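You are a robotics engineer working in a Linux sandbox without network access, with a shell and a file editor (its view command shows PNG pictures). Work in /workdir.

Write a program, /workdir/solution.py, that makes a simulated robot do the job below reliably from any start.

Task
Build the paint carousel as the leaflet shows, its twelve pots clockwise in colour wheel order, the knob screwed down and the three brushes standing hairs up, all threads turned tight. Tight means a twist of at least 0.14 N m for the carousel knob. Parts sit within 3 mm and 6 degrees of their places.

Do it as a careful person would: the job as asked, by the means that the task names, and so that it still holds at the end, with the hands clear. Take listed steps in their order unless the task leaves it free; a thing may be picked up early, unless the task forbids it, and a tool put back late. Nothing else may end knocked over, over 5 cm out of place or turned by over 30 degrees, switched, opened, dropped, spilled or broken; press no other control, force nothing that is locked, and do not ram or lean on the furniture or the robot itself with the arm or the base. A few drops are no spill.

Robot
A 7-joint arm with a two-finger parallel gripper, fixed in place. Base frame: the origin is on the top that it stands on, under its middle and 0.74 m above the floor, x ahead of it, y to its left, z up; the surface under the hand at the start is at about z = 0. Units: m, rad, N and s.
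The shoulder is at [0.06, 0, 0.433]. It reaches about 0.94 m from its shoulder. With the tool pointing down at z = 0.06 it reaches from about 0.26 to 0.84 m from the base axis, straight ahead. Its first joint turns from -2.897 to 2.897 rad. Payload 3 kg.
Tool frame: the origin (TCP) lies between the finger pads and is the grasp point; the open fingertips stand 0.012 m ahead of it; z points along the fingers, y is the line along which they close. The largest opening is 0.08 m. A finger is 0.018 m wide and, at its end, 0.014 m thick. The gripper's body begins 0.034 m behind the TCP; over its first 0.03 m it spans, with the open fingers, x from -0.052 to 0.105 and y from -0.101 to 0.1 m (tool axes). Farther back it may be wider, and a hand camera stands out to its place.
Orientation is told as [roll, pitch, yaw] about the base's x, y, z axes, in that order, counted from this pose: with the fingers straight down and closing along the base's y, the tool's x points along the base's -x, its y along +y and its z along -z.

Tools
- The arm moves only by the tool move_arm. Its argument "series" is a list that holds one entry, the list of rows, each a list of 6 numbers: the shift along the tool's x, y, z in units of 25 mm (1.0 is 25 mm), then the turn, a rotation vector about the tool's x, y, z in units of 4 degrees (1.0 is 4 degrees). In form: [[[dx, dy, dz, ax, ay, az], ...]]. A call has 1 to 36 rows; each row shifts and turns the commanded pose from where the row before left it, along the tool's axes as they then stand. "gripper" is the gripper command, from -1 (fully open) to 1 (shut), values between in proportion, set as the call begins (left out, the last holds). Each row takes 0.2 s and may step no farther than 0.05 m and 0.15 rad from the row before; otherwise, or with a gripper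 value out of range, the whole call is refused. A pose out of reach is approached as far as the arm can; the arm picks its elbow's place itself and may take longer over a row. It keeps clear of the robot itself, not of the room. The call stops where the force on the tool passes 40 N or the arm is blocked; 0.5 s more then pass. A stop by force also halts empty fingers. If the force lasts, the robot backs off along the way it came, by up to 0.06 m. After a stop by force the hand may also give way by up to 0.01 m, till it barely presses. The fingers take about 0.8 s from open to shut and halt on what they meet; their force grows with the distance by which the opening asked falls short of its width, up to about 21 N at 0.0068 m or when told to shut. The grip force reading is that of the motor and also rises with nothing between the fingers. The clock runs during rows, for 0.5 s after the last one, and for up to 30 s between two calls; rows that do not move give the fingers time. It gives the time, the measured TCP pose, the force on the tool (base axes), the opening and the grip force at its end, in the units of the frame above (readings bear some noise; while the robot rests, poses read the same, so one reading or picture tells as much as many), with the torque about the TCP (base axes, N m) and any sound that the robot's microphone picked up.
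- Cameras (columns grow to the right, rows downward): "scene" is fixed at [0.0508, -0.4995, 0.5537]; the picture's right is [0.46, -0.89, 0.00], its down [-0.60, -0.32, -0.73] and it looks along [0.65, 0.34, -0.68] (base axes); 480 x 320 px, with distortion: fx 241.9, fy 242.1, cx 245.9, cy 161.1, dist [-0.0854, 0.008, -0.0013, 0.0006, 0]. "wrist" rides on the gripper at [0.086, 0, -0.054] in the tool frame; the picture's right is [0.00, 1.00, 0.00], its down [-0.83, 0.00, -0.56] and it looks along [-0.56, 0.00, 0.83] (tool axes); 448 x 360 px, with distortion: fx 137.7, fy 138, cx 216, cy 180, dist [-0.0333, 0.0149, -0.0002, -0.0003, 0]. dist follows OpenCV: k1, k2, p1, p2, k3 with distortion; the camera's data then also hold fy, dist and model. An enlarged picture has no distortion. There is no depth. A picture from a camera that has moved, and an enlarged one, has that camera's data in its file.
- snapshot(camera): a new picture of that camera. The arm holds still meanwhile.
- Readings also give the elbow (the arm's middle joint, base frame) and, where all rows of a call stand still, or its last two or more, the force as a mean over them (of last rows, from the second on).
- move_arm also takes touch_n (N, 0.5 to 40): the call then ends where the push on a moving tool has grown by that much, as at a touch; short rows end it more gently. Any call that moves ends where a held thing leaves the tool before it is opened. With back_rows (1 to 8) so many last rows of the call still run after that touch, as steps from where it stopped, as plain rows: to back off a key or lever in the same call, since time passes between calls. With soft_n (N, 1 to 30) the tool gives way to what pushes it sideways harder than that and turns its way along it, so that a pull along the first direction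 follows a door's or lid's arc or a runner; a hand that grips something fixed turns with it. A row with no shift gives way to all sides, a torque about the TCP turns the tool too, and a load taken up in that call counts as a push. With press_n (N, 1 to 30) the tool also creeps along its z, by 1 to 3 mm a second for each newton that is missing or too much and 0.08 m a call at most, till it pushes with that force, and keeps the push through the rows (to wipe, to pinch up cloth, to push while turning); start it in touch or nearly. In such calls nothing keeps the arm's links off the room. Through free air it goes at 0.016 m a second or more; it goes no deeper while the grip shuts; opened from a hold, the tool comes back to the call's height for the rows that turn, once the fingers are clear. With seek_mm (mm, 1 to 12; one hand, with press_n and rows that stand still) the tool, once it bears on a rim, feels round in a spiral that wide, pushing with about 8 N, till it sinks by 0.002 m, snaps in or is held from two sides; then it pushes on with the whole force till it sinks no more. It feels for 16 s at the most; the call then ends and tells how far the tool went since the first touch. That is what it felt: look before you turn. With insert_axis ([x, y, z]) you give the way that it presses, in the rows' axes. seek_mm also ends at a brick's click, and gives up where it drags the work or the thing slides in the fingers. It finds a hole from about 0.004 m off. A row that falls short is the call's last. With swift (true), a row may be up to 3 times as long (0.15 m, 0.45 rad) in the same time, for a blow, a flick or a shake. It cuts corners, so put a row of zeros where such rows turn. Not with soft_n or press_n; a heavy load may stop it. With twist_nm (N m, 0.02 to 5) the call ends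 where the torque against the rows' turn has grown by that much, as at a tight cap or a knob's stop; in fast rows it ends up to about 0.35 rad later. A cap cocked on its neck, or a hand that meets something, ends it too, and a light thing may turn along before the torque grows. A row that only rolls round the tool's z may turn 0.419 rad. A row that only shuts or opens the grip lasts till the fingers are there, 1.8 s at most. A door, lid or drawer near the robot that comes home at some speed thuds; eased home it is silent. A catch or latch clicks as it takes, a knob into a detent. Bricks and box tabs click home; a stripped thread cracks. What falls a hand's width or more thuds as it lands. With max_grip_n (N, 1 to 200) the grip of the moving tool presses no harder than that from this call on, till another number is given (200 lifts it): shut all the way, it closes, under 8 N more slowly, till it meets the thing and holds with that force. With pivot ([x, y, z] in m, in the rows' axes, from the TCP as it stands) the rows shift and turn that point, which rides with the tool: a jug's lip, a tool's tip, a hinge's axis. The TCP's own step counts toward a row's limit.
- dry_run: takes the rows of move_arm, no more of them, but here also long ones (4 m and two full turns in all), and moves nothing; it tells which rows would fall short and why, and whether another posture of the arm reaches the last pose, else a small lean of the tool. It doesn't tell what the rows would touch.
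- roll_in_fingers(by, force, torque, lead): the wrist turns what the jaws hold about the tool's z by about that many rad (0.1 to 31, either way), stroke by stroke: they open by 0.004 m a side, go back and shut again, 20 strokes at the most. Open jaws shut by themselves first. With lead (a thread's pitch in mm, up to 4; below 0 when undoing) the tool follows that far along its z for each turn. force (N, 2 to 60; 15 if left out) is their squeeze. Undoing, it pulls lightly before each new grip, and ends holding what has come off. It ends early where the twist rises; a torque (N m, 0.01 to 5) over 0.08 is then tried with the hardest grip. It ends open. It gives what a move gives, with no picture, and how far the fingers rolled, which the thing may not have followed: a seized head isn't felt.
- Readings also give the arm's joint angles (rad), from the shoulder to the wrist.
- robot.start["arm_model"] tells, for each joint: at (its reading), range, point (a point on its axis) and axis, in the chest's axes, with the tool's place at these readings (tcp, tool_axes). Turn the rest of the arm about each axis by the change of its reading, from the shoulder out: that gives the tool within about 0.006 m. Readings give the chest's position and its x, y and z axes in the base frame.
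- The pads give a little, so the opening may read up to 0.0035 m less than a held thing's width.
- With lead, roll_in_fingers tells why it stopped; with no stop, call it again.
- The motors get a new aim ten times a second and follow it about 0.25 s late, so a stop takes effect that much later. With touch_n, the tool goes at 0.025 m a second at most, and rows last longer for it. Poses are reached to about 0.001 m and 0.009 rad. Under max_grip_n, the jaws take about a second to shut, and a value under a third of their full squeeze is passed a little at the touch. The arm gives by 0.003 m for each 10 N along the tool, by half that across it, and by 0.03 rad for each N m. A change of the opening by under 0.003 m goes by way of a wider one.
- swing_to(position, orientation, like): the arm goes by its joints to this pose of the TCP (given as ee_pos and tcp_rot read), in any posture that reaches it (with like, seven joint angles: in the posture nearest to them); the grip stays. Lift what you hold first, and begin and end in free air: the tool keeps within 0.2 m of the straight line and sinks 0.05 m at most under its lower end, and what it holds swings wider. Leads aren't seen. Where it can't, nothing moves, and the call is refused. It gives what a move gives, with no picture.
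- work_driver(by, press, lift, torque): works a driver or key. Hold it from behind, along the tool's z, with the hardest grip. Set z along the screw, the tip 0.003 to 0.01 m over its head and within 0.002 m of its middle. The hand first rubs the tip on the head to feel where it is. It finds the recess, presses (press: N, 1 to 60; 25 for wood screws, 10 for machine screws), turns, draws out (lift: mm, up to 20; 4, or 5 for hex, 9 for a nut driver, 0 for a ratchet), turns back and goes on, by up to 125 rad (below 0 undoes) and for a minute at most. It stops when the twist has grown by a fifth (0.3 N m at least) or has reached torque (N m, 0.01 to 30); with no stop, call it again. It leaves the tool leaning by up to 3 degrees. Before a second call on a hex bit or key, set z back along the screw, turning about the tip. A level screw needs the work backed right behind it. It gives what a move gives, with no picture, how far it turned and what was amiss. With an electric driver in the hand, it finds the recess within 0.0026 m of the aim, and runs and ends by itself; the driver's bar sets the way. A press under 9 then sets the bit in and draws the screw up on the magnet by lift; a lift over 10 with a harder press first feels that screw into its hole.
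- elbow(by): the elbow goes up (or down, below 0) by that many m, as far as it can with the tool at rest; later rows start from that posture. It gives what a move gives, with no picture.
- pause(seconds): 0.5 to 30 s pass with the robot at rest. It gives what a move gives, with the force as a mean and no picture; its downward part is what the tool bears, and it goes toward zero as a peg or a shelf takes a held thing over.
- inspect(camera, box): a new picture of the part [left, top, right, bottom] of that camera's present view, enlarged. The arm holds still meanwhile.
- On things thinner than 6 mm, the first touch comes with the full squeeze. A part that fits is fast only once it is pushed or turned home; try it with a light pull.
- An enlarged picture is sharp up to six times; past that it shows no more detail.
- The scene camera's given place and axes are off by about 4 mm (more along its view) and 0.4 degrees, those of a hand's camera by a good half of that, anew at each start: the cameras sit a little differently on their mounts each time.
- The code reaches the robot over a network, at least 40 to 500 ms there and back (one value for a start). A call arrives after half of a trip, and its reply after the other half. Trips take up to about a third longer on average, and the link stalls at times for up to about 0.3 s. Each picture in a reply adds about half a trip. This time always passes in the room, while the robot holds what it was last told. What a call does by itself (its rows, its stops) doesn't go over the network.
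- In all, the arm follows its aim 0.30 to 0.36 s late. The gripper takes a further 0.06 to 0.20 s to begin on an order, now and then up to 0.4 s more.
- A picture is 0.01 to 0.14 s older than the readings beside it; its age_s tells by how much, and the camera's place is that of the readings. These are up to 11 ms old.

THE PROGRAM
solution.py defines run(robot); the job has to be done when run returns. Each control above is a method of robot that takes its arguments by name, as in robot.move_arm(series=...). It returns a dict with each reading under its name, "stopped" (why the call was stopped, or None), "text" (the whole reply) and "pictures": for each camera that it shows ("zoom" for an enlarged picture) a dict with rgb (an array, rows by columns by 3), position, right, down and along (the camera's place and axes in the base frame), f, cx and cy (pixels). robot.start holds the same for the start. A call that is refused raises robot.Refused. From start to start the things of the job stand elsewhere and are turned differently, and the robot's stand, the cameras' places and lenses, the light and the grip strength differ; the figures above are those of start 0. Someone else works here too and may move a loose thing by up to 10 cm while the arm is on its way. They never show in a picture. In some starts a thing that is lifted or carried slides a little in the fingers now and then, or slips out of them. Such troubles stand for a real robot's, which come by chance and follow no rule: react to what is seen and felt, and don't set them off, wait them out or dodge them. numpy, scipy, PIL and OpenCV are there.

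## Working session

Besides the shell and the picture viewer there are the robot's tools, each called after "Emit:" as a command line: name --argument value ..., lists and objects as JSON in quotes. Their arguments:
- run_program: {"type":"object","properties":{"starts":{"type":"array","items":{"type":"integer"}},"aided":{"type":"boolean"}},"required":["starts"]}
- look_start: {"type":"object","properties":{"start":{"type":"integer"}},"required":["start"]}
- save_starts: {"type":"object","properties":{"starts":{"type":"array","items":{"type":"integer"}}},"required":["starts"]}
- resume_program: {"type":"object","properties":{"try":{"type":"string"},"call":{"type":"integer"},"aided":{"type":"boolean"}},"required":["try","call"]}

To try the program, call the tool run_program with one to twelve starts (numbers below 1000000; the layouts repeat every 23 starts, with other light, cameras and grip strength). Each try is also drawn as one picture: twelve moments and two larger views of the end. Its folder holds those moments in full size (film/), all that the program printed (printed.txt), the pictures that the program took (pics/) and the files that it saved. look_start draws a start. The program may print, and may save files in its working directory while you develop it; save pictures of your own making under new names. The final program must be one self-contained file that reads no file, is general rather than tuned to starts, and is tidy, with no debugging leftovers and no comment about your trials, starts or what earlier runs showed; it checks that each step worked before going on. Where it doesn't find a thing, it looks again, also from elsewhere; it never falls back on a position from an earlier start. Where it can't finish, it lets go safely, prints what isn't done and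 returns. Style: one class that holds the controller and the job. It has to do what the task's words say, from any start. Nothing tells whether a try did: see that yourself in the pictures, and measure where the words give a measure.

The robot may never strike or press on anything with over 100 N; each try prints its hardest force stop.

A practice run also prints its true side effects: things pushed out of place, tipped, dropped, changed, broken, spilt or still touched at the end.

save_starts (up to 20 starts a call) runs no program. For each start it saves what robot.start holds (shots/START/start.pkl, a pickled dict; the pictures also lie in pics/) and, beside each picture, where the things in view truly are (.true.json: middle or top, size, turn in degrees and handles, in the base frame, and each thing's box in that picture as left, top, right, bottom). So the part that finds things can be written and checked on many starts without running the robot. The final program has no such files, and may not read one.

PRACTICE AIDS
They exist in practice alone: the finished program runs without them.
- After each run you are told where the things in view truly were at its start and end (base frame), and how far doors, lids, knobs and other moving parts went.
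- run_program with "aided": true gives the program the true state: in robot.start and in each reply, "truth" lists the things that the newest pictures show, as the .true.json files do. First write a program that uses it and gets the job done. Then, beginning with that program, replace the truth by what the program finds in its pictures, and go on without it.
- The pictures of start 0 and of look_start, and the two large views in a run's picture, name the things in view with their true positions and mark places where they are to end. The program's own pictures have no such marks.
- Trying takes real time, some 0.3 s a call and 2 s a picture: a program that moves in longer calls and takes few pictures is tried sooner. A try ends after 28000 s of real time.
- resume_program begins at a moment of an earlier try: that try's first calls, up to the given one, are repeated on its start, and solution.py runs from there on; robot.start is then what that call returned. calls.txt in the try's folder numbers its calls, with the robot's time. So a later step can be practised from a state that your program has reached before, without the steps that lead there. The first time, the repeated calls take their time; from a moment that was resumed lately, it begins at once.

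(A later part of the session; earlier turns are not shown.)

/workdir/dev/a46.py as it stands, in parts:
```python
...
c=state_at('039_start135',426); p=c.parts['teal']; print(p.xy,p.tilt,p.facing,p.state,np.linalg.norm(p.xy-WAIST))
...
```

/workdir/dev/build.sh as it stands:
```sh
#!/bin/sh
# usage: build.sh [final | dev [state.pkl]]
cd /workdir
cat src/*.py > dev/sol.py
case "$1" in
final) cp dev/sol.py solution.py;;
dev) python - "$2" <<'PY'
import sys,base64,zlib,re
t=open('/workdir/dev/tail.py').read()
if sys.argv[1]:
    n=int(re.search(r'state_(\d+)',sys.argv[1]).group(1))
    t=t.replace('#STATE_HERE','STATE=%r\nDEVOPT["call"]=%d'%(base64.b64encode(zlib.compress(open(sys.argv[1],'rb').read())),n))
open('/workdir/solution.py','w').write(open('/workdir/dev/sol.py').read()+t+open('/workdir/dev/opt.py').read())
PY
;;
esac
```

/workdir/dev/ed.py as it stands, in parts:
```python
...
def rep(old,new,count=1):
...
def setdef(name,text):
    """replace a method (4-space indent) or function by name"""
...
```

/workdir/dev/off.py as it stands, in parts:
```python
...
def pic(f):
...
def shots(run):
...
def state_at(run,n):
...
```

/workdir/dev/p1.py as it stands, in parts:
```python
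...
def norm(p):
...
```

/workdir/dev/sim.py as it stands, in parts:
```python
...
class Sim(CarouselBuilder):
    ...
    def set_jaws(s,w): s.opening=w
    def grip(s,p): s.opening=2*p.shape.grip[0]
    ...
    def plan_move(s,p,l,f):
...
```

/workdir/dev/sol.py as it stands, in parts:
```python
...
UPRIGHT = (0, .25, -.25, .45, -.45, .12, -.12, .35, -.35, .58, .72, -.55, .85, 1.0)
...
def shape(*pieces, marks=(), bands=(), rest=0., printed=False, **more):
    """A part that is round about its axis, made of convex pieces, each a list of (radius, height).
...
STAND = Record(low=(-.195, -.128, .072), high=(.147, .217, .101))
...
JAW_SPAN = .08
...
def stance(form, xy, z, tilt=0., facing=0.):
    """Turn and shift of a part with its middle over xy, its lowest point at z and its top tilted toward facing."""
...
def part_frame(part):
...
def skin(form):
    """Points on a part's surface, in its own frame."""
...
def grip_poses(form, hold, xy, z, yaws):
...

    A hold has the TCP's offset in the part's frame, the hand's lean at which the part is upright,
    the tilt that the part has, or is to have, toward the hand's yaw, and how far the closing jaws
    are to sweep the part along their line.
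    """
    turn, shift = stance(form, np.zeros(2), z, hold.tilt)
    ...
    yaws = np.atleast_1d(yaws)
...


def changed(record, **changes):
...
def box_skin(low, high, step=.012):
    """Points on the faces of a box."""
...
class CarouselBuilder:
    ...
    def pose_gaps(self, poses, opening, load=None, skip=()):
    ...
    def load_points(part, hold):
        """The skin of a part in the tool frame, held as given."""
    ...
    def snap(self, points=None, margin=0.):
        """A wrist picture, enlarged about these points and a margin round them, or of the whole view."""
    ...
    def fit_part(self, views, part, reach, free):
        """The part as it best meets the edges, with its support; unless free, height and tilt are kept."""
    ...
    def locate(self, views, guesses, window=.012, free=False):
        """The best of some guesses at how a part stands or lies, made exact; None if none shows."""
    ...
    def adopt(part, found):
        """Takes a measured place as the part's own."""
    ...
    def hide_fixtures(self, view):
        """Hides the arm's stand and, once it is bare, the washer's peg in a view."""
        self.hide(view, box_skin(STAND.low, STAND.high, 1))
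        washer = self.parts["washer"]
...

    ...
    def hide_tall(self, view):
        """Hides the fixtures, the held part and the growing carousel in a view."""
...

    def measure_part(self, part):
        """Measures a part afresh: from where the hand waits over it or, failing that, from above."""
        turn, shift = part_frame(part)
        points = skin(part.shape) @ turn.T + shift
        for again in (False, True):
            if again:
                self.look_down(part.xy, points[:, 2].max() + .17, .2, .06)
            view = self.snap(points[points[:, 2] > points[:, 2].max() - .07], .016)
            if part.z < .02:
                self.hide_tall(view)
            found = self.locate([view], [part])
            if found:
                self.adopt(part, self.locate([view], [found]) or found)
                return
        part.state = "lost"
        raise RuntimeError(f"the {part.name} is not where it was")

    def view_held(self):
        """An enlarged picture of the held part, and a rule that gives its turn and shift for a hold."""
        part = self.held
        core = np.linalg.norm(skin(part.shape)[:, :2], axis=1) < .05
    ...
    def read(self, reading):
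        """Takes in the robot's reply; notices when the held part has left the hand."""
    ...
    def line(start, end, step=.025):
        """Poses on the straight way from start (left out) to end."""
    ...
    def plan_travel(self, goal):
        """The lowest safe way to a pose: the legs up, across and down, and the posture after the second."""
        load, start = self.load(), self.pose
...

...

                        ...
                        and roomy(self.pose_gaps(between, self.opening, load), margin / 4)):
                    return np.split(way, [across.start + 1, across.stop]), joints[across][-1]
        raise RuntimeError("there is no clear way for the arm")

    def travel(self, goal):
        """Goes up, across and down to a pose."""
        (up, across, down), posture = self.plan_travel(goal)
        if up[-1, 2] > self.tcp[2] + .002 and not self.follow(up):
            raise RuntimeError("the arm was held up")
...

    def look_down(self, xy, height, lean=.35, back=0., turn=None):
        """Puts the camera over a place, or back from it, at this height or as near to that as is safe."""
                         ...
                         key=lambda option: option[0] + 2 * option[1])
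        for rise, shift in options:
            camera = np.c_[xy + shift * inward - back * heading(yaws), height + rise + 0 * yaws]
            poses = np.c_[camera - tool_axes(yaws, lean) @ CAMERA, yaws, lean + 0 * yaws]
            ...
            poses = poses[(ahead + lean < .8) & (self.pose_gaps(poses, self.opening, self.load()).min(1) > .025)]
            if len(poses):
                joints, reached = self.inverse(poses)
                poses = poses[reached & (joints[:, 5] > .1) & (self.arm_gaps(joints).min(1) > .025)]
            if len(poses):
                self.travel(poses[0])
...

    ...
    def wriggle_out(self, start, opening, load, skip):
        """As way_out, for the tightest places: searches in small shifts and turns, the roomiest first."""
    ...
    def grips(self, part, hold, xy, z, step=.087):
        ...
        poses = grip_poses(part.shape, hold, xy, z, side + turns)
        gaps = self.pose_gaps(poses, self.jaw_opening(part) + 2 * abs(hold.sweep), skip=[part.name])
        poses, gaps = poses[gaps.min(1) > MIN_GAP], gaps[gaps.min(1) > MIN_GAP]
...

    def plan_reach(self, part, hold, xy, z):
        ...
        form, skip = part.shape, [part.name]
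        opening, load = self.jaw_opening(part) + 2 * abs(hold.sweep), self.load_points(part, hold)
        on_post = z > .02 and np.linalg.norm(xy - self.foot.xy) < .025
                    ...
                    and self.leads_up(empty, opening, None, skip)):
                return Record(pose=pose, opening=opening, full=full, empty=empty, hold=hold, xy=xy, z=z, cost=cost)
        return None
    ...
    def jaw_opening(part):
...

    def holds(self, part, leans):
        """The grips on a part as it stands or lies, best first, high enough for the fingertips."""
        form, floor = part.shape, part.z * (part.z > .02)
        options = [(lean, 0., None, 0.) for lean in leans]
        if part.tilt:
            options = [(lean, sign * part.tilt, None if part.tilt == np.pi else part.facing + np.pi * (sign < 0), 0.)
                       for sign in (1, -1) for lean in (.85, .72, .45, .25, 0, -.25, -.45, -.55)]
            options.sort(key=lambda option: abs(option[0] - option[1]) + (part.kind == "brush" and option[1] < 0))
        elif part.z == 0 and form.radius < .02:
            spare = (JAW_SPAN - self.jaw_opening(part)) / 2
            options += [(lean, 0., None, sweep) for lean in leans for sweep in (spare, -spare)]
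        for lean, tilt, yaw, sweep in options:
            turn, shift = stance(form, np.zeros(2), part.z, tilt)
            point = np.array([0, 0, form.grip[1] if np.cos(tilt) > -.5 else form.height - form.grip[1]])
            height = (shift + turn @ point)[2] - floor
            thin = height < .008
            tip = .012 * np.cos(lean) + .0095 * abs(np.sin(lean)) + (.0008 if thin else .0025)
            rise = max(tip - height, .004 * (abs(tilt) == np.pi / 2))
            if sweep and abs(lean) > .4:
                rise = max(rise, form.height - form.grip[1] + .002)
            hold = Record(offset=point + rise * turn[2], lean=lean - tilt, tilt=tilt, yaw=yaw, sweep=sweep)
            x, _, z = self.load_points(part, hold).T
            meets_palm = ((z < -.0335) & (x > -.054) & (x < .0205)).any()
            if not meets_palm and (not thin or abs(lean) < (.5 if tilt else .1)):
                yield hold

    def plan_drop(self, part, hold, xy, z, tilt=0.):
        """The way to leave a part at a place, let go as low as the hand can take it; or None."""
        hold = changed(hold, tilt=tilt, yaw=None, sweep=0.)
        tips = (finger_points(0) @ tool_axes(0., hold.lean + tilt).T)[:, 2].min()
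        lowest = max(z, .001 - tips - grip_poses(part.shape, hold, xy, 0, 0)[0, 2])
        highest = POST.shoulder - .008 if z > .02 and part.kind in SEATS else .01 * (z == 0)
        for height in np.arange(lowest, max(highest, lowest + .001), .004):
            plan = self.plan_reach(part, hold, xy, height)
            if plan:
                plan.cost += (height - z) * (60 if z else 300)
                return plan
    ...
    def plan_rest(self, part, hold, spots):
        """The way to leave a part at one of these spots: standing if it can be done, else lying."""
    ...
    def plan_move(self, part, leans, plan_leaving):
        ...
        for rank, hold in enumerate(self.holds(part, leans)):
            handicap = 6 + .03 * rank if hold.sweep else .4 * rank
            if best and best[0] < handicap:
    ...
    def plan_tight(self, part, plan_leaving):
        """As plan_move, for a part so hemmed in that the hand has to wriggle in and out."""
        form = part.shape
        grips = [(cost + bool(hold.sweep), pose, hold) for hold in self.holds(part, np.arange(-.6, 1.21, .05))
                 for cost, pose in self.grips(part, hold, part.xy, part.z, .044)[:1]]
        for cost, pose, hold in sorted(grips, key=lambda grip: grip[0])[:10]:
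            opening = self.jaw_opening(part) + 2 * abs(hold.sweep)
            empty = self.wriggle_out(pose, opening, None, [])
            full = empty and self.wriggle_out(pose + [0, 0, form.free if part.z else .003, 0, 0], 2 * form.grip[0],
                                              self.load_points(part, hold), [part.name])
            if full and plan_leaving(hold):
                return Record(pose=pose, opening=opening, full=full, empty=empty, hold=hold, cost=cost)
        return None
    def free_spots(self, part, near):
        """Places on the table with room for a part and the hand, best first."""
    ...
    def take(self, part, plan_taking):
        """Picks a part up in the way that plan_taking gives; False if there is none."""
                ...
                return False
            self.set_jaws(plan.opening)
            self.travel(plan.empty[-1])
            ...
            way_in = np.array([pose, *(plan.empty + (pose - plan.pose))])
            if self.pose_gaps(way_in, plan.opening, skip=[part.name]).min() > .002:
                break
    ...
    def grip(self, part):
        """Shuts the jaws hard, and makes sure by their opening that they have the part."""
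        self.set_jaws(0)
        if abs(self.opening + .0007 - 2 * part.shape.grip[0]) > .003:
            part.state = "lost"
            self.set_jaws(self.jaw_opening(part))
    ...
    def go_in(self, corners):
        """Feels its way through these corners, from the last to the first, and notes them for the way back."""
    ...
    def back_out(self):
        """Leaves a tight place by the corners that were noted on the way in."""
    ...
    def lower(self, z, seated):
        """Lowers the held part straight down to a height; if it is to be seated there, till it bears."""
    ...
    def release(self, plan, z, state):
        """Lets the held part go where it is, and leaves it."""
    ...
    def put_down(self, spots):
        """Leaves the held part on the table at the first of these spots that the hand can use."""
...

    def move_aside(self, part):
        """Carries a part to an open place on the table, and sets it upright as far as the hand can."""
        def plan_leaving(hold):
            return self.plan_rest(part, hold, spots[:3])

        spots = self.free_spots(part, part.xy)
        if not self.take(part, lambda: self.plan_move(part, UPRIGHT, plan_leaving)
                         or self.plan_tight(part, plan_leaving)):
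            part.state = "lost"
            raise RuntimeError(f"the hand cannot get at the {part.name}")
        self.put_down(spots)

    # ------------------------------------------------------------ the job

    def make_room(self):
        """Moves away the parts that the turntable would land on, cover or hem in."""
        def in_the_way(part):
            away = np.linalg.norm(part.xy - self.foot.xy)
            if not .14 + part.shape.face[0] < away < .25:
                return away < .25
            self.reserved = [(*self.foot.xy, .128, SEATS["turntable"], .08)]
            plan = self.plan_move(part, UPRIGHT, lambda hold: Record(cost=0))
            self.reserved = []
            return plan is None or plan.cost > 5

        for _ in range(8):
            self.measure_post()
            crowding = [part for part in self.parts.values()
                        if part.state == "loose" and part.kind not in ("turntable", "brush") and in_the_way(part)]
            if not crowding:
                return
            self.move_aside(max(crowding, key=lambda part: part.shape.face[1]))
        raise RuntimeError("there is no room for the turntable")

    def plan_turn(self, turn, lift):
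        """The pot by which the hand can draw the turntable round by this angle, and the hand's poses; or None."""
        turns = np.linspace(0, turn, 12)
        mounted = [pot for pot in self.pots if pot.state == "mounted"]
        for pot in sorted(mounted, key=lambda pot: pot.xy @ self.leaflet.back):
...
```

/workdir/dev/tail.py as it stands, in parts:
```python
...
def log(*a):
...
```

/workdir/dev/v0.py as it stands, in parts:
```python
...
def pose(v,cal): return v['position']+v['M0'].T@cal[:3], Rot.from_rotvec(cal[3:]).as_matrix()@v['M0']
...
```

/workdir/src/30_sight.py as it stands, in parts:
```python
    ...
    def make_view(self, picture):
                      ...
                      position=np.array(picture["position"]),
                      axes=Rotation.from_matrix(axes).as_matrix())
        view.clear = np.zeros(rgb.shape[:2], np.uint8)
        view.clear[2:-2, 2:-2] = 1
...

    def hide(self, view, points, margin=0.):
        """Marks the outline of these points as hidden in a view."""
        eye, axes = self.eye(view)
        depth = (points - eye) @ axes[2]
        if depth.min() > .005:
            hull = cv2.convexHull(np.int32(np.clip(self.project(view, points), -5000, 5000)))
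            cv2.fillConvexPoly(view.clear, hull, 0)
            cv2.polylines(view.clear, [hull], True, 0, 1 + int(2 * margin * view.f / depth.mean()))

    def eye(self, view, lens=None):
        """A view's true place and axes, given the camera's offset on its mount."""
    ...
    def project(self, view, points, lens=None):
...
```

```bash
cd /workdir/dev; python - <<'E'
from ed import *
rep("""                      axes=Rotation.from_matrix(axes).as_matrix())
""","""                      axes=Rotation.from_matrix(axes).as_matrix(), range=np.inf)
""")
setdef('hide','''
    def hide(self, view, points, margin=0.):
        """Marks the outline of these points as hidden in a view, unless they lie beyond its range."""
        eye, axes = self.eye(view)
        depth = (points - eye) @ axes[2]
        if depth.min() > .005 and np.linalg.norm(points - eye, axis=1).min() < view.range:
            hull = cv2.convexHull(np.int32(np.clip(self.project(view, points), -5000, 5000)))
            cv2.fillConvexPoly(view.clear, hull, 0)
            cv2.polylines(view.clear, [hull], True, 0, 1 + int(2 * margin * view.f / depth.mean()))
''')
rep("box_skin(STAND.low, STAND.high, 1)","box_skin(STAND.low, STAND.high, .03)")
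setdef('measure_part','''
    def measure_part(self, part):
        """Measures a part afresh: from where the hand waits over it or, failing that, from above."""
        turn, shift = part_frame(part)
        points = skin(part.shape) @ turn.T + shift
        points = points[points[:, 2] > points[:, 2].max() - .07]
        for again, least in ((False, .52), (True, 0)):
            if again:
                self.look_down(part.xy, points[:, 2].max() + .17, .2, .06)
            view = self.snap(points, .016)
            view.range = np.linalg.norm(points - view.position, axis=1).max()
            if part.z < .02:
                self.hide_tall(view)
            found = self.locate([view], [part])
            if found and found.score > least:
                self.adopt(part, self.locate([view], [found]) or found)
                return
        part.state = "lost"
        raise RuntimeError(f"the {part.name} is not where it was")
''')
E
sh build.sh
cat > a47.py <<'E'
from off import *
import re,os,sys
for d in sorted(glob.glob('/workdir/runs/03[89]_start*')):
    run=os.path.basename(d); L=open(d+'/log.txt',errors='ignore').read(); s=shots(run); out=[]
    for m in re.finditer(r'> measure_part (brush \d)\n *#(\d+) inspect',L):
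        n=int(m.group(2)); c=state_at(run,n); part=c.parts[m.group(1)]; c.opening=.0264
        old=re.search(r'< locate.*',L[m.end():]).group(0); old=re.search(r' s(\d\.\d+)',old)
        if part.xy is None: continue
        c.snap=lambda *a: c.make_view(pic(s[n]))
        def look(*a): raise RuntimeError('second')
        c.look_down=look; loc=c.locate; sc=[]
        def spy(*a): r=loc(*a); sc.append(r.score if r else 0); return r
        c.locate=spy; xy=part.xy.copy()
        try: c.measure_part(part)
        except RuntimeError: pass
        out.append('%s->%.2f (%.1fmm)'%(old and old.group(1),sc[0],1e3*np.linalg.norm(part.xy-xy)))
    print(run,*out)
E
python a47.py
```

```text
038_start117 0.66->0.80 (2.5mm) 0.59->0.77 (2.8mm) 0.89->0.79 (2.0mm)
038_start118 0.66->0.87 (1.6mm) 0.63->0.86 (1.6mm) 0.70->0.82 (1.9mm)
038_start119 0.69->0.79 (0.5mm) 0.69->0.80 (0.3mm) 0.82->0.77 (0.5mm)
038_start120 0.68->0.84 (2.3mm) 0.66->0.69 (0.4mm) 0.69->0.72 (1.7mm)
038_start121 0.68->0.40 (0.0mm) 0.74->0.72 (0.5mm) 0.62->0.74 (0.3mm) 0.70->0.69 (0.0mm) 0.76->0.80 (0.3mm) 0.84->0.78 (1.5mm) 0.63->0.79 (1.3mm)
038_start123 None->0.63 (2.2mm) None->0.68 (1.5mm) None->0.74 (2.4mm)
038_start124 0.77->0.85 (1.5mm)
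038_start125 0.65->0.85 (1.4mm) 0.65->0.80 (1.0mm) 0.77->0.87 (0.2mm)
038_start126
038_start128 0.72->0.78 (12.8mm) 0.82->0.87 (12.2mm) 0.63->0.74 (10.3mm)
038_start130 0.82->0.81 (1.8mm) None->0.76 (2.1mm) None->0.82 (2.0mm)
038_start131 0.77->0.85 (1.5mm) 0.67->0.66 (0.4mm) 0.69->0.65 (0.2mm) 0.62->0.86 (2.0mm) 0.79->0.77 (1.4mm)
039_start120 0.87->0.87 (1.1mm) 0.81->0.81 (1.6mm) 0.92->0.92 (0.4mm)
039_start121 0.61->0.61 (1.2mm) 0.85->0.82 (1.6mm) 0.81->0.81 (1.2mm)
039_start124 0.84->0.84 (2.3mm) 0.88->0.88 (2.7mm) 0.88->0.88 (1.4mm)
039_start126 0.78->0.78 (1.3mm) 0.46->0.46 (0.0mm) 0.62->0.62 (0.9mm)
039_start131 0.86->0.86 (1.5mm) 0.87->0.87 (1.8mm) 0.69->0.83 (1.8mm)
039_start133 None->0.72 (2.0mm) None->0.66 (1.4mm) None->0.00 (0.0mm)
039_start135
039_start136 0.87->0.87 (0.7mm) 0.77->0.77 (0.2mm) None->0.46 (0.0mm)
039_start137 0.80->0.80 (0.9mm) 0.84->0.84 (0.7mm) 0.84->0.84 (0.7mm)
039_start138 None->0.70 (2.0mm) 0.80->0.86 (1.9mm) 0.47->0.76 (2.7mm) 0.44->0.60 (16.4mm) None->0.00 (0.0mm) None->0.78 (2.0mm)
039_start139 0.84->0.84 (1.9mm) 0.82->0.82 (1.7mm) 0.70->0.77 (2.1mm)
039_start145 None->0.00 (0.0mm) 0.68->0.67 (1.1mm) 0.74->0.74 (1.3mm)
```

```bash
cd /workdir/dev; grep -n "sweep" ../src/*.py; python - <<'E'
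from ed import *
setdef('holds','''
    def holds(self, part, leans):
        """The grips on a part as it stands or lies, best first, high enough for the fingertips.

        Last come those with wide open jaws, which sweep a standing part aside or turn a lying one as they shut.
        """
        form, floor = part.shape, part.z * (part.z > .02)
        small = form.radius < .02 and part.kind != "brush"
        options = [(lean, 0., 0., 0.) for lean in leans]
        if part.tilt:
            options = [(lean, sign * part.tilt, 0., 0.)
                       for sign in (1, -1) for lean in (.85, .72, .45, .25, 0, -.25, -.45, -.55)]
            options.sort(key=lambda option: abs(option[0] - option[1]) + (part.kind == "brush" and option[1] < 0))
            if small and abs(part.tilt - np.pi / 2) < .2:
                options += [(lean, tilt, skew, 0.) for skew in (.4, -.4, .8, -.8) for lean, tilt, _, _ in options]
        elif small and part.z == 0:
            spare = (JAW_SPAN - self.jaw_opening(part)) / 2
            options += [(lean, 0., 0., sweep) for lean in leans for sweep in (spare, -spare)]
        for lean, tilt, skew, sweep in options:
            turn, shift = stance(form, np.zeros(2), part.z, tilt)
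            station = form.grip[1] if np.cos(tilt) > -.5 else form.height - form.grip[1]
            point = np.array([0, 0, form.height / 2 if skew else station])
            height = (shift + turn @ point)[2] - floor
            thin = height < .008
            tip = .012 * np.cos(lean) + .0095 * abs(np.sin(lean)) + (.0008 if thin else .0025)
            rise = max(tip - height, .004 * (abs(tilt) == np.pi / 2))
            if sweep and abs(lean) > .4:
                rise = max(rise, form.height - form.grip[1] + .002)
            hold = Record(offset=point + rise * turn[2], lean=lean - tilt, tilt=tilt, sweep=sweep,
                          yaw=part.facing + np.pi * (tilt < 0) + skew if 0 < part.tilt < np.pi else None,
                          opening=JAW_SPAN if skew or sweep else self.jaw_opening(part))
            x, _, z = self.load_points(part, hold).T
            meets_palm = ((z < -.0335) & (x > -.054) & (x < .0205)).any()
            if not meets_palm and (not thin or abs(lean) < (.5 if tilt else .1)):
                yield hold
''')
rep("self.pose_gaps(poses, self.jaw_opening(part) + 2 * abs(hold.sweep), skip=[part.name])","self.pose_gaps(poses, hold.opening, skip=[part.name])")
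rep("opening, load = self.jaw_opening(part) + 2 * abs(hold.sweep), self.load_points(part, hold)","opening, load = hold.opening, self.load_points(part, hold)")
rep("return Record(pose=pose, opening=opening, full=full, empty=empty, hold=hold, xy=xy, z=z, cost=cost)","return Record(pose=pose, full=full, empty=empty, hold=hold, xy=xy, z=z, cost=cost)")
rep("hold = changed(hold, tilt=tilt, yaw=None, sweep=0.)","hold = changed(hold, tilt=tilt, yaw=None, sweep=0., opening=self.jaw_opening(part))")
rep("handicap = 6 + .03 * rank if hold.sweep else .4 * rank","handicap = 6.5 + .03 * rank if hold.opening == JAW_SPAN else .4 * rank")
rep("""        grips = [(cost + bool(hold.sweep), pose, hold) for hold in self.holds(part, np.arange(-.6, 1.21, .05))
""","""        grips = [(cost + (hold.opening == JAW_SPAN), pose, hold) for hold in self.holds(part, np.arange(-.6, 1.21, .05))
""")
rep("""            opening = self.jaw_opening(part) + 2 * abs(hold.sweep)
            empty = self.wriggle_out(pose, opening, None, [])
""","""            empty = self.wriggle_out(pose, hold.opening, None, [])
""")
rep("return Record(pose=pose, opening=opening, full=full, empty=empty, hold=hold, cost=cost)","return Record(pose=pose, full=full, empty=empty, hold=hold, cost=cost)")
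rep("self.set_jaws(plan.opening)","self.set_jaws(plan.hold.opening)")
rep("self.pose_gaps(way_in, plan.opening, skip=[part.name])","self.pose_gaps(way_in, plan.hold.opening, skip=[part.name])")
rep("""    the tilt that the part has, or is to have, toward the hand's yaw, and how far the closing jaws
    are to sweep the part along their line.
""","""    the tilt that the part has, or is to have, toward the hand's yaw, that yaw if it is not free,
    the jaws' opening, and how far they are to sweep the part along their line as they shut.
""")
rep("""        for rise, shift in options:
            camera""","""        blocked = 0
        for rise, shift in options:
            camera""")
rep("""            if len(poses):
                self.travel(poses[0])
                return
        raise""","""            for pose in poses[::4] if blocked < 6 else ():
                route = self.plan_travel(pose)
                if route:
                    return self.travel(pose, route)
                blocked += 1
        raise""")
rep('''the legs up, across and down, and the posture after the second."""''','''the legs up, across and down and the posture after the second; or None."""''')
rep("""joints[across][-1]
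        raise RuntimeError("there is no clear way for the arm")
""","""joints[across][-1]
        return None
""")
rep('''    def travel(self, goal):
        """Goes up, across and down to a pose."""
        (up, across, down), posture = self.plan_travel(goal)
''','''    def travel(self, goal, route=None):
        """Goes up, across and down to a pose."""
        route = route or self.plan_travel(goal)
        if not route:
            raise RuntimeError("there is no clear way for the arm")
        (up, across, down), posture = route
''')
rep('''            part.state = "lost"
            self.set_jaws(self.jaw_opening(part))
            raise RuntimeError(f"the jaws missed''','''            part.state = "lost"
            self.set_jaws(opening)
            raise RuntimeError(f"the jaws missed''')
rep('''have the part."""
        self.set_jaws(0)
''','''have the part."""
        opening = self.opening
        self.set_jaws(0)
''')
E
grep -n "\.opening\|plan_travel" ../src/*.py sim.py | grep -v "self.opening"; sh build.sh; cat >> a46.py <<'E'
import time
t=time.time(); spots=c.free_spots(p,p.xy); pl=c.plan_move(p,UPRIGHT,lambda h:c.plan_rest(p,h,spots[:3])); print(pl, time.time()-t)
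E
python a46.py | tail -8
```

```text
../src/20_geometry.py:56:    are to sweep the part along their line.
../src/20_geometry.py:59:    ahead, aside, height = shift + turn @ hold.offset + [0, hold.sweep, 0]
../src/50_move.py:227:        gaps = self.pose_gaps(poses, self.jaw_opening(part) + 2 * abs(hold.sweep), skip=[part.name])
../src/50_move.py:241:        opening, load = self.jaw_opening(part) + 2 * abs(hold.sweep), self.load_points(part, hold)
../src/50_move.py:274:            options += [(lean, 0., None, sweep) for lean in leans for sweep in (spare, -spare)]
../src/50_move.py:275:        for lean, tilt, yaw, sweep in options:
../src/50_move.py:282:            if sweep and abs(lean) > .4:
../src/50_move.py:284:            hold = Record(offset=point + rise * turn[2], lean=lean - tilt, tilt=tilt, yaw=yaw, sweep=sweep)
../src/50_move.py:292:        hold = changed(hold, tilt=tilt, yaw=None, sweep=0.)
../src/50_move.py:319:            handicap = 6 + .03 * rank if hold.sweep else .4 * rank
../src/50_move.py:331:        grips = [(cost + bool(hold.sweep), pose, hold) for hold in self.holds(part, np.arange(-.6, 1.21, .05))
../src/50_move.py:334:            opening = self.jaw_opening(part) + 2 * abs(hold.sweep)
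../src/60_job.py:32:                            lean=self.pose[4] - plan.hold.tilt, sweep=0., outline=None)
../src/50_move.py:109:    def plan_travel(self, goal):
../src/50_move.py:139:        route = route or self.plan_travel(goal)
../src/50_move.py:174:                route = self.plan_travel(pose)
../src/50_move.py:233:        gaps = self.pose_gaps(poses, hold.opening, skip=[part.name])
../src/50_move.py:247:        opening, load = hold.opening, self.load_points(part, hold)
../src/50_move.py:334:            handicap = 6.5 + .03 * rank if hold.opening == JAW_SPAN else .4 * rank
../src/50_move.py:346:        grips = [(cost + (hold.opening == JAW_SPAN), pose, hold) for hold in self.holds(part, np.arange(-.6, 1.21, .05))
../src/50_move.py:349:            empty = self.wriggle_out(pose, hold.opening, None, [])
../src/60_job.py:11:            self.set_jaws(plan.hold.opening)
../src/60_job.py:20:            if self.pose_gaps(way_in, plan.hold.opening, skip=[part.name]).min() > .002:
sim.py:11:    def set_jaws(s,w): s.opening=w
sim.py:12:    def grip(s,p): s.opening=2*p.shape.grip[0]
sim.py:32:        pose=np.r_[s.foot.xy,.1525,bearing(s.foot.xy)+.5,0]; s.opening=.04; s.back_out(); s.travel(pose+[0,0,.05,0,0]); s.sits(k,k.xy,k.z); s.twist=.2
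 0.45     .    .    .    .    .    .    .    .    .    .    .    .    .    .    .    .    .    .    .    .    .
 0.25     .    .    .    .    .    .    .    .    .    .    .    .    .    .    .    .    .    .    .    .    .
 0.00     .    .    .    .    .    .    .    .    .    .    .    .    .    .    .    .    .    .    .    .    .
-0.25     .    .    .    .    .    .    .    .    .    .    .    .    .    .    .    .    .    .    .    .    .
-0.45     .    .    .    .    .    .    .    .    .    .    .    .    .    .    .    .    .    .    .    .    .
-0.55     .    .    .    .    .    .    .    .    .    .    .    .    .    .    .    .    .    .    .    .    .
-0.72     .    .    .    .    .    .    .    .    .    .    .    .    .    .    .    .    .    .    .    .    .
namespace(pose=array([ 0.8133,  0.3414,  0.0211,  0.719 , -0.45  ]), full=[array([ 0.8133,  0.3414,  0.0891,  0.719 , -0.45  ])], empty=[array([ 0.8133,  0.3414,  0.0829,  0.719 , -0.45  ])], hold=namespace(offset=array([-0.004,  0.   ,  0.023]), lean=-2.0207963267948967, tilt=1.5707963267948966, sweep=0.0, yaw=np.float64(0.7189538977757484), opening=0.08), xy=array([0.8133, 0.3414]), z=0.0, cost=np.float64(0.564600008622495)) 2.244476318359375
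```

```bash
cd /workdir; sh dev/build.sh dev runs/039_start135/state_0426.pkl; sed -n '424,429p' runs/039_start135/calls.txt | cut -c1-150
```

```text
424 645.6 s move_arm
425 646.7 s move_arm
426 646.7 s inspect
427 648.7 s move_arm
428 653.8 s move_arm
429 654.9 s move_arm
```

Emit:
resume_program --try "039_start135" --call 426 --aided true

```text
start 135: the program ran to its end; ended at 930 s after 154 calls; force stops 0; side effects: none; picture: runs/040_start135/film.png
truly, at the start (base frame, m): carousel foot middle [0.278, 0.377, 0.074], turned 8.0 degrees; bronze washer middle [0.173, 0.166, 0.014], turned -5.0 degrees; pot turntable middle [-0.095, 0.326, 0.024], turned -91.0 degrees; red paint pot middle [0.678, 0.418, 0.023], turned 176.0 degrees; coral paint pot middle [0.401, 0.335, 0.023], turned 146.0 degrees; orange paint pot middle [0.476, 0.184, 0.023], turned -172.0 degrees; amber paint pot middle [0.516, 0.349, 0.023], turned 92.0 degrees; yellow paint pot middle [0.673, 0.332, 0.023], turned 46.0 degrees; lime paint pot middle [0.385, 0.18, 0.023], turned 79.0 degrees; green paint pot middle [0.734, 0.372, 0.023], turned 82.0 degrees; teal paint pot middle [0.808, 0.276, 0.023], turned 175.0 degrees; blue paint pot middle [0.317, 0.208, 0.023], turned 178.0 degrees; indigo paint pot middle [0.644, 0.139, 0.023], turned 71.0 degrees; violet paint pot middle [0.421, 0.249, 0.023], turned -108.0 degrees; magenta paint pot middle [0.598, 0.538, 0.023], turned -133.0 degrees; spacer sleeve middle [0.342, 0.26, 0.01], turned 165.0 degrees
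truly, at the end (base frame, m): carousel foot middle [0.278, 0.377, 0.074], turned 8.0 degrees; pot turntable middle [0.278, 0.377, 0.051], turned -123.0 degrees; red paint pot middle [0.284, 0.476, 0.054], turned 133.0 degrees; coral paint pot middle [0.333, 0.462, 0.054], turned -173.0 degrees; orange paint pot middle [0.368, 0.423, 0.054], turned -103.0 degrees; amber paint pot middle [0.379, 0.372, 0.054], turned 108.0 degrees; yellow paint pot middle [0.363, 0.323, 0.054], turned 99.0 degrees; lime paint pot middle [0.324, 0.289, 0.054], turned 99.0 degrees; green paint pot middle [0.273, 0.278, 0.054], turned 75.0 degrees; teal paint pot middle [0.817, 0.337, 0.017], turned 175.0 degrees; blue paint pot middle [0.317, 0.208, 0.023], turned 178.0 degrees; indigo paint pot middle [0.644, 0.139, 0.023], turned 71.0 degrees; violet paint pot middle [0.421, 0.249, 0.023], turned -108.0 degrees; magenta paint pot middle [0.598, 0.538, 0.023], turned -133.0 degrees; spacer sleeve middle [0.584, 0.002, 0.01], turned 107.0 degrees; brush block middle [0.109, 0.316, 0.02], turned 59.0 degrees
Setback: the jaws missed the teal
Setback: the jaws missed the teal
Setback: the jaws missed the teal
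Setback: the jaws missed the teal
Setback: the jaws missed the teal
Not done: teal, blue, indigo, violet, magenta, sleeve, block, knob, brush 1, brush 2, brush 3.
```

```bash
cd /workdir/runs/040_start135; grep -a "plan(\|gripper:1\|locate teal" log.txt | cut -c1-210 | head -30; cd /workdir/dev; python - <<'E'
from off import *
import glob
r='/workdir/runs/040_start135/'
f=sorted(glob.glob(r+'f*fit_part.jpg'))[:3]; print(f, sorted(glob.glob(r+'film/*'))[:20])
E
```

```text
          < plan_move plan([ 0.8133  0.3414  0.0211  0.719  -0.45  ] cost 0.56 z 0.000 tilt 1.57 n1/1)  cpu 2.2
            < locate teal@[0.814  0.3412] z0.0000 t1.57 f1.51 s0.79  TRUE@433 {'centre': [0.813, 0.341, 0.017], 'size': [0.034, 0.034, 0.046], 'yaw': 177.0, 'tilt': 89, 'foot_top_z': [-0.001, 0.036]} 
            < locate teal@[0.8139 0.3412] z0.0000 t1.57 f1.51 s0.86  TRUE@433 {'centre': [0.813, 0.341, 0.017], 'size': [0.034, 0.034, 0.046], 'yaw': 177.0, 'tilt': 89, 'foot_top_z': [-0.001, 0.036]} 
          #436 move_arm t=667 rows=3 {gripper:1.0000} [0.8144, 0.3414, 0.021] F [0.0, -0.09, 0.25] T [0.02, -0.01, 0.01] w 0.0528 21.7  
        < locate teal@[0.8141 0.3406] z0.0000 t1.57 f1.51 s0.62  TRUE@454 {'centre': [0.814, 0.34, 0.017], 'size': [0.034, 0.034, 0.046], 'yaw': 176.0, 'tilt': 89, 'foot_top_z': [-0.001, 0.035]} 
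          < plan_move plan([ 0.8141  0.3406  0.0211  0.705  -0.45  ] cost 0.57 z 0.000 tilt 1.57 n1/1)  cpu 2.4
            < locate teal@[0.8148 0.3404] z0.0000 t1.57 f1.50 s0.80  TRUE@461 {'centre': [0.814, 0.34, 0.017], 'size': [0.034, 0.034, 0.046], 'yaw': 176.0, 'tilt': 89, 'foot_top_z': [-0.001, 0.035]} 
            < locate teal@[0.8148 0.3404] z0.0000 t1.57 f1.50 s0.79  TRUE@461 {'centre': [0.814, 0.34, 0.017], 'size': [0.034, 0.034, 0.046], 'yaw': 176.0, 'tilt': 89, 'foot_top_z': [-0.001, 0.035]} 
          #467 move_arm t=722 rows=3 {gripper:1.0000} [0.8144, 0.3402, 0.0214] F [-0.26, 0.14, 0.84] T [-0.01, -0.03, 0.01] w 0.053 22.0  
        < locate teal@[0.8147 0.3401] z0.0000 t1.57 f1.50 s0.77  TRUE@485 {'centre': [0.814, 0.34, 0.017], 'size': [0.034, 0.034, 0.046], 'yaw': 176.0, 'tilt': 89, 'foot_top_z': [-0.002, 0.036]} 
          < plan_move plan([ 0.8147  0.3401  0.0211  0.7045 -0.45  ] cost 0.58 z 0.000 tilt 1.57 n1/1)  cpu 2.4
            < locate teal@[0.8151 0.3398] z0.0000 t1.57 f1.50 s0.86  TRUE@494 {'centre': [0.814, 0.34, 0.017], 'size': [0.034, 0.034, 0.046], 'yaw': 176.0, 'tilt': 89, 'foot_top_z': [-0.002, 0.036]} 
            < locate teal@[0.815  0.3398] z0.0000 t1.57 f1.50 s0.82  TRUE@494 {'centre': [0.814, 0.34, 0.017], 'size': [0.034, 0.034, 0.046], 'yaw': 176.0, 'tilt': 89, 'foot_top_z': [-0.002, 0.036]} 
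          #497 move_arm t=776 rows=3 {gripper:1.0000} [0.8155, 0.34, 0.0209] F [0.08, 0.06, -0.02] T [0.0, 0.0, 0.02] w 0.0531 21.7  
        < locate teal@[0.8158 0.3391] z0.0000 t1.57 f1.50 s0.73  TRUE@515 {'centre': [0.815, 0.339, 0.017], 'size': [0.034, 0.034, 0.046], 'yaw': 176.0, 'tilt': 89, 'foot_top_z': [-0.001, 0.035]} 
          < plan_move plan([ 0.8158  0.3391  0.0211  0.6988 -0.45  ] cost 0.59 z 0.000 tilt 1.57 n1/1)  cpu 2.4
            < locate teal@[0.816  0.3389] z0.0000 t1.57 f1.49 s0.86  TRUE@522 {'centre': [0.815, 0.339, 0.017], 'size': [0.034, 0.034, 0.046], 'yaw': 176.0, 'tilt': 89, 'foot_top_z': [-0.001, 0.035]} 
            < locate teal@[0.816 0.339] z0.0000 t1.57 f1.49 s0.87  TRUE@522 {'centre': [0.815, 0.339, 0.017], 'size': [0.034, 0.034, 0.046], 'yaw': 176.0, 'tilt': 89, 'foot_top_z': [-0.001, 0.035]} 
          #526 move_arm t=829 rows=3 {gripper:1.0000} [0.8167, 0.3386, 0.0212] F [0.09, 0.23, 0.04] T [-0.04, -0.02, 0.0] w 0.053 22.9  
        < locate teal@[0.8173 0.338 ] z0.0000 t1.57 f1.49 s0.72  TRUE@546 {'centre': [0.816, 0.337, 0.017], 'size': [0.034, 0.034, 0.046], 'yaw': 175.0, 'tilt': 89, 'foot_top_z': [-0.001, 0.034]} 
          < plan_move plan([ 0.8173  0.338   0.0211  0.694  -0.45  ] cost 0.62 z 0.000 tilt 1.57 n1/1)  cpu 2.0
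            < locate teal@[0.817  0.3372] z0.0000 t1.57 f1.48 s0.75  TRUE@555 {'centre': [0.816, 0.337, 0.017], 'size': [0.034, 0.034, 0.046], 'yaw': 175.0, 'tilt': 89, 'foot_top_z': [-0.001, 0.034]} 
            < locate teal@[0.817  0.3371] z0.0000 t1.57 f1.48 s0.82  TRUE@555 {'centre': [0.816, 0.337, 0.017], 'size': [0.034, 0.034, 0.046], 'yaw': 175.0, 'tilt': 89, 'foot_top_z': [-0.001, 0.034]} 
          #559 move_arm t=886 rows=3 {gripper:1.0000} [0.8167, 0.3374, 0.0207] F [0.38, -0.05, 0.07] T [0.0, 0.03, -0.01] w 0.053 21.6  
        < locate teal@[0.8174 0.3371] z0.0000 t1.57 f1.50 s0.53  TRUE@576 {'centre': [0.817, 0.337, 0.017], 'size': [0.034, 0.034, 0.046], 'yaw': 175.0, 'tilt': 89, 'foot_top_z': [-0.001, 0.034]} 
['/workdir/runs/040_start135/f0433_fit_part.jpg', '/workdir/runs/040_start135/f0461_fit_part.jpg', '/workdir/runs/040_start135/f0494_fit_part.jpg'] ['/workdir/runs/040_start135/film/00_0s.png', '/workdir/runs/040_start135/film/01_40s.png', '/workdir/runs/040_start135/film/02_79s.png', '/workdir/runs/040_start135/film/03_104s.png', '/workdir/runs/040_start135/film/04_153s.png', '/workdir/runs/040_start135/film/05_219s.png', '/workdir/runs/040_start135/film/06_307s.png', '/workdir/runs/040_start135/film/07_423s.png', '/workdir/runs/040_start135/film/08_579s.png', '/workdir/runs/040_start135/film/09_688s.png', '/workdir/runs/040_start135/film/10_811s.png', '/workdir/runs/040_start135/film/11_930s.png']
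```

```bash
cd /workdir/dev; python - <<'E'
from ed import *
setdef('holds','''
    def holds(self, part, leans):
        """The grips on a part as it stands or lies, best first, high enough for the fingertips."""
        form, floor = part.shape, part.z * (part.z > .02)
        options = [(lean, 0., 0.) for lean in leans]
        if part.tilt:
            options = [(lean, sign * part.tilt, 0.)
                       for sign in (1, -1) for lean in (.85, .72, .45, .25, 0, -.25, -.45, -.55)]
            options.sort(key=lambda option: abs(option[0] - option[1]) + (part.kind == "brush" and option[1] < 0))
        elif part.z == 0 and form.radius < .02:
            spare = (JAW_SPAN - self.jaw_opening(part)) / 2
            options += [(lean, 0., sweep) for lean in leans for sweep in (spare, -spare)]
        for lean, tilt, sweep in options:
            turn, shift = stance(form, np.zeros(2), part.z, tilt)
            point = np.array([0, 0, form.grip[1] if np.cos(tilt) > -.5 else form.height - form.grip[1]])
            height = (shift + turn @ point)[2] - floor
            thin = height < .008
            tip = .012 * np.cos(lean) + .0095 * abs(np.sin(lean)) + (.0008 if thin else .0025)
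            rise = max(tip - height, .004 * (abs(tilt) == np.pi / 2))
            if sweep and abs(lean) > .4:
                rise = max(rise, form.height - form.grip[1] + .002)
            hold = Record(offset=point + rise * turn[2], lean=lean - tilt, tilt=tilt, sweep=sweep,
                          yaw=part.facing + np.pi * (tilt < 0) if 0 < part.tilt < np.pi else None,
                          opening=self.jaw_opening(part) + 2 * abs(sweep))
            x, _, z = self.load_points(part, hold).T
            meets_palm = ((z < -.0335) & (x > -.054) & (x < .0205)).any()
            if not meets_palm and (not thin or abs(lean) < (.5 if tilt else .1)):
                yield hold
''')
rep("handicap = 6.5 + .03 * rank if hold.opening == JAW_SPAN else .4 * rank","handicap = 6 + .03 * rank if hold.sweep else .4 * rank")
rep("(cost + (hold.opening == JAW_SPAN), pose, hold)","(cost + bool(hold.sweep), pose, hold)")
setdef('move_aside','''
    def move_aside(self, part):
        """Carries a part to an open place on the table, and sets it upright as far as the hand can."""
        def plan_leaving(hold):
            return self.plan_rest(part, hold, spots[:3])

        spots = self.free_spots(part, part.xy)
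        if self.take(part, lambda: self.plan_move(part, UPRIGHT, plan_leaving) or self.plan_tight(part, plan_leaving)):
            self.put_down(spots)
            return
        part.state = "lost"
        if not (part.tilt and self.fetch(part, spots)):
            raise RuntimeError(f"the hand cannot get at the {part.name}")

    def fetch(self, part, spots):
        """Brings a lying part that allows no proper grip into the open, gripped askew; False if it cannot."""
        def plan_leaving(hold):
            return next(filter(None, (self.plan_drop(lump, hold, xy, 0) for xy in spots)), None)

        radius, half = part.shape.radius, np.hypot(part.shape.radius, part.shape.height / 2)
        lump = changed(part, tilt=0., shape=shape([(half, 0), (half, 2 * radius)], grip=(half, radius), free=.008))
        taking = half < JAW_SPAN / 2 and self.plan_move(lump, UPRIGHT, plan_leaving)
        if not taking:
            return False
        leaving = plan_leaving(taking.hold)
        self.set_jaws(taking.hold.opening)
        self.travel(taking.empty[-1])
        self.go_in([taking.pose, *taking.empty])
        self.held, self.hold, self.way_back, part.xy = lump, taking.hold, taking.full, None
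        self.set_jaws(0)
        self.back_out()
        self.travel(leaving.full[-1])
        self.go_in(leaving.full)
        self.lower(leaving.z, True)
        part.xy, part.z = leaving.xy, 0.
        self.release(leaving, 0., "lost")
        return True
''')
E
cd ..; sh dev/build.sh dev runs/039_start135/state_0426.pkl; cd dev; cat > a48.py <<'E'
from off import *
c=state_at('039_start135',426); p=c.parts['teal']
def stop(*a): raise SystemExit('ok')
c.set_jaws=stop
pm=c.plan_move
def spy(*a): r=pm(*a); print(r); return r
c.plan_move=spy
print(c.fetch(p,c.free_spots(p,p.xy)))
E
python a48.py
```

```text
namespace(pose=array([0.8133, 0.3414, 0.0174, 3.5345, 0.45  ]), full=[array([0.8133, 0.3414, 0.0854, 3.5345, 0.45  ])], empty=[array([0.8133, 0.3414, 0.0829, 3.5345, 0.45  ])], hold=namespace(offset=array([0.    , 0.    , 0.0174]), lean=0.45, tilt=0.0, sweep=0.0, yaw=None, opening=np.float64(0.06932050244022639)), xy=array([0.8133, 0.3414]), z=0.0, cost=np.float64(0.6878577900504864))ok
```

Emit:
resume_program --try "039_start135" --call 426 --aided true

```text
start 135: the program ran to its end; ended at 1542 s after 449 calls; force stops 0; side effects: none; picture: runs/041_start135/film.png
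truly, at the start (base frame, m): carousel foot middle [0.278, 0.377, 0.074], turned 8.0 degrees; bronze washer middle [0.173, 0.166, 0.014], turned -5.0 degrees; pot turntable middle [-0.095, 0.326, 0.024], turned -91.0 degrees; red paint pot middle [0.678, 0.418, 0.023], turned 176.0 degrees; coral paint pot middle [0.401, 0.335, 0.023], turned 146.0 degrees; orange paint pot middle [0.476, 0.184, 0.023], turned -172.0 degrees; amber paint pot middle [0.516, 0.349, 0.023], turned 92.0 degrees; yellow paint pot middle [0.673, 0.332, 0.023], turned 46.0 degrees; lime paint pot middle [0.385, 0.18, 0.023], turned 79.0 degrees; green paint pot middle [0.734, 0.372, 0.023], turned 82.0 degrees; teal paint pot middle [0.808, 0.276, 0.023], turned 175.0 degrees; blue paint pot middle [0.317, 0.208, 0.023], turned 178.0 degrees; indigo paint pot middle [0.644, 0.139, 0.023], turned 71.0 degrees; violet paint pot middle [0.421, 0.249, 0.023], turned -108.0 degrees; magenta paint pot middle [0.598, 0.538, 0.023], turned -133.0 degrees; spacer sleeve middle [0.342, 0.26, 0.01], turned 165.0 degrees
truly, at the end (base frame, m): pot turntable middle [0.278, 0.377, 0.051], turned -98.0 degrees; red paint pot middle [0.241, 0.47, 0.054], turned 157.0 degrees; coral paint pot middle [0.292, 0.477, 0.054], turned -148.0 degrees; orange paint pot middle [0.34, 0.457, 0.054], turned -77.0 degrees; amber paint pot middle [0.372, 0.416, 0.054], turned 133.0 degrees; yellow paint pot middle [0.378, 0.365, 0.054], turned 124.0 degrees; lime paint pot middle [0.357, 0.317, 0.054], turned 125.0 degrees; green paint pot middle [0.317, 0.286, 0.054], turned 100.0 degrees; teal paint pot middle [0.264, 0.279, 0.054], turned -66.0 degrees; blue paint pot middle [0.216, 0.299, 0.054], turned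 -79.0 degrees; indigo paint pot middle [0.185, 0.341, 0.054], turned 126.0 degrees; violet paint pot middle [0.178, 0.392, 0.054], turned -79.0 degrees; magenta paint pot middle [0.2, 0.439, 0.054], turned 180.0 degrees; brush block middle [0.279, 0.377, 0.115], turned -32.0 degrees; stencil brush middle [0.262, 0.368, 0.176], turned 178.0 degrees; stencil brush middle [0.298, 0.365, 0.176], turned 91.0 degrees
The carousel is built; the knob took 0.23 N m.
```

```bash
cd /workdir/runs; ls 039_start139/pics | grep true | head -3; python - <<'E'
import glob,re,numpy as np
for d in sorted(glob.glob('/workdir/runs/039_start*'))+['/workdir/runs/041_start135']:
    L=open(d+'/log.txt',errors='ignore').read(); out=[]
    for m in re.finditer(r'> sits (brush \d) \[(.*?)\] 0.1000\n(.*?)< sits (\w+)',L,re.S):
        xy=np.array(m.group(2).split(),float)
        f=re.findall(r'< locate brush \d@\[(.*?)\] z(\S+) t(\S+) f(\S+) s(\S+)\s*(TRUE.*)',m.group(3))
        if f:
            f=f[-1]; out.append('%s d=%s z%s t%s s%s %s'%(m.group(1)[-1],np.round(1e3*(np.array(f[0].split(),float)-xy),1),f[1],f[2],f[4],f[5][5:]))
    print(d[-12:],' | '.join(out))
E
```

```text
039_start120 1 d=[ 0.  -0.6] z0.1055 t0.04 s0.90 []  | 2 d=[ 0.1 -0.6] z0.1078 t0.05 s0.83 []  | 3 d=[ 1.6 -0.2] z0.1055 t0.04 s0.89 [] 
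039_start121 1 d=[-0.4  0.2] z0.1000 t0.00 s0.81 []  | 2 d=[-0.3  0.6] z0.1000 t0.00 s0.86 []  | 3 d=[1.1 0.4] z0.1095 t0.06 s0.81 [] 
039_start124 1 d=[-1.5 -0.4] z0.1034 t0.04 s0.81 []  | 2 d=[-1.4  0.3] z0.1000 t0.00 s0.89 []  | 3 d=[-0.3  0.3] z0.1000 t0.00 s0.84 [] 
039_start126 1 d=[0.2 0.2] z0.1000 t0.00 s0.79 []  | 2 d=[-2.2  0. ] z0.1000 t0.00 s0.81 []  | 3 d=[0.4 0.5] z0.1049 t0.04 s0.87 [] 
039_start131 1 d=[-0.6  0.7] z0.1044 t0.03 s0.80 []  | 2 d=[0.5 1. ] z0.1036 t0.00 s0.85 []  | 3 d=[-1.3  0.9] z0.1000 t0.00 s0.85 [] 
039_start133 1 d=[-1.  3.] z0.1000 t0.00 s0.82 []  | 2 d=[1.2 0.9] z0.1043 t0.03 s0.86 []  | 3 d=[-0.6 -1.4] z0.1046 t0.03 s0.86 [] 
039_start135 
039_start136 1 d=[0. 2.] z0.1000 t0.03 s0.79 []  | 2 d=[1.6 0.3] z0.1031 t0.03 s0.93 []  | 3 d=[ 0.3 -0.4] z0.1033 t0.03 s0.83 [] 
039_start137 1 d=[-0.8  1.8] z0.1000 t0.00 s0.85 []  | 2 d=[-0.8 -1.9] z0.1051 t0.04 s0.79 []  | 3 d=[-1.   1.1] z0.1038 t0.03 s0.72 [] Traceback (most recent call last):
  File "<stdin>", line 5, in <module>
ValueError: could not convert string to float: '-0.2327]'
```

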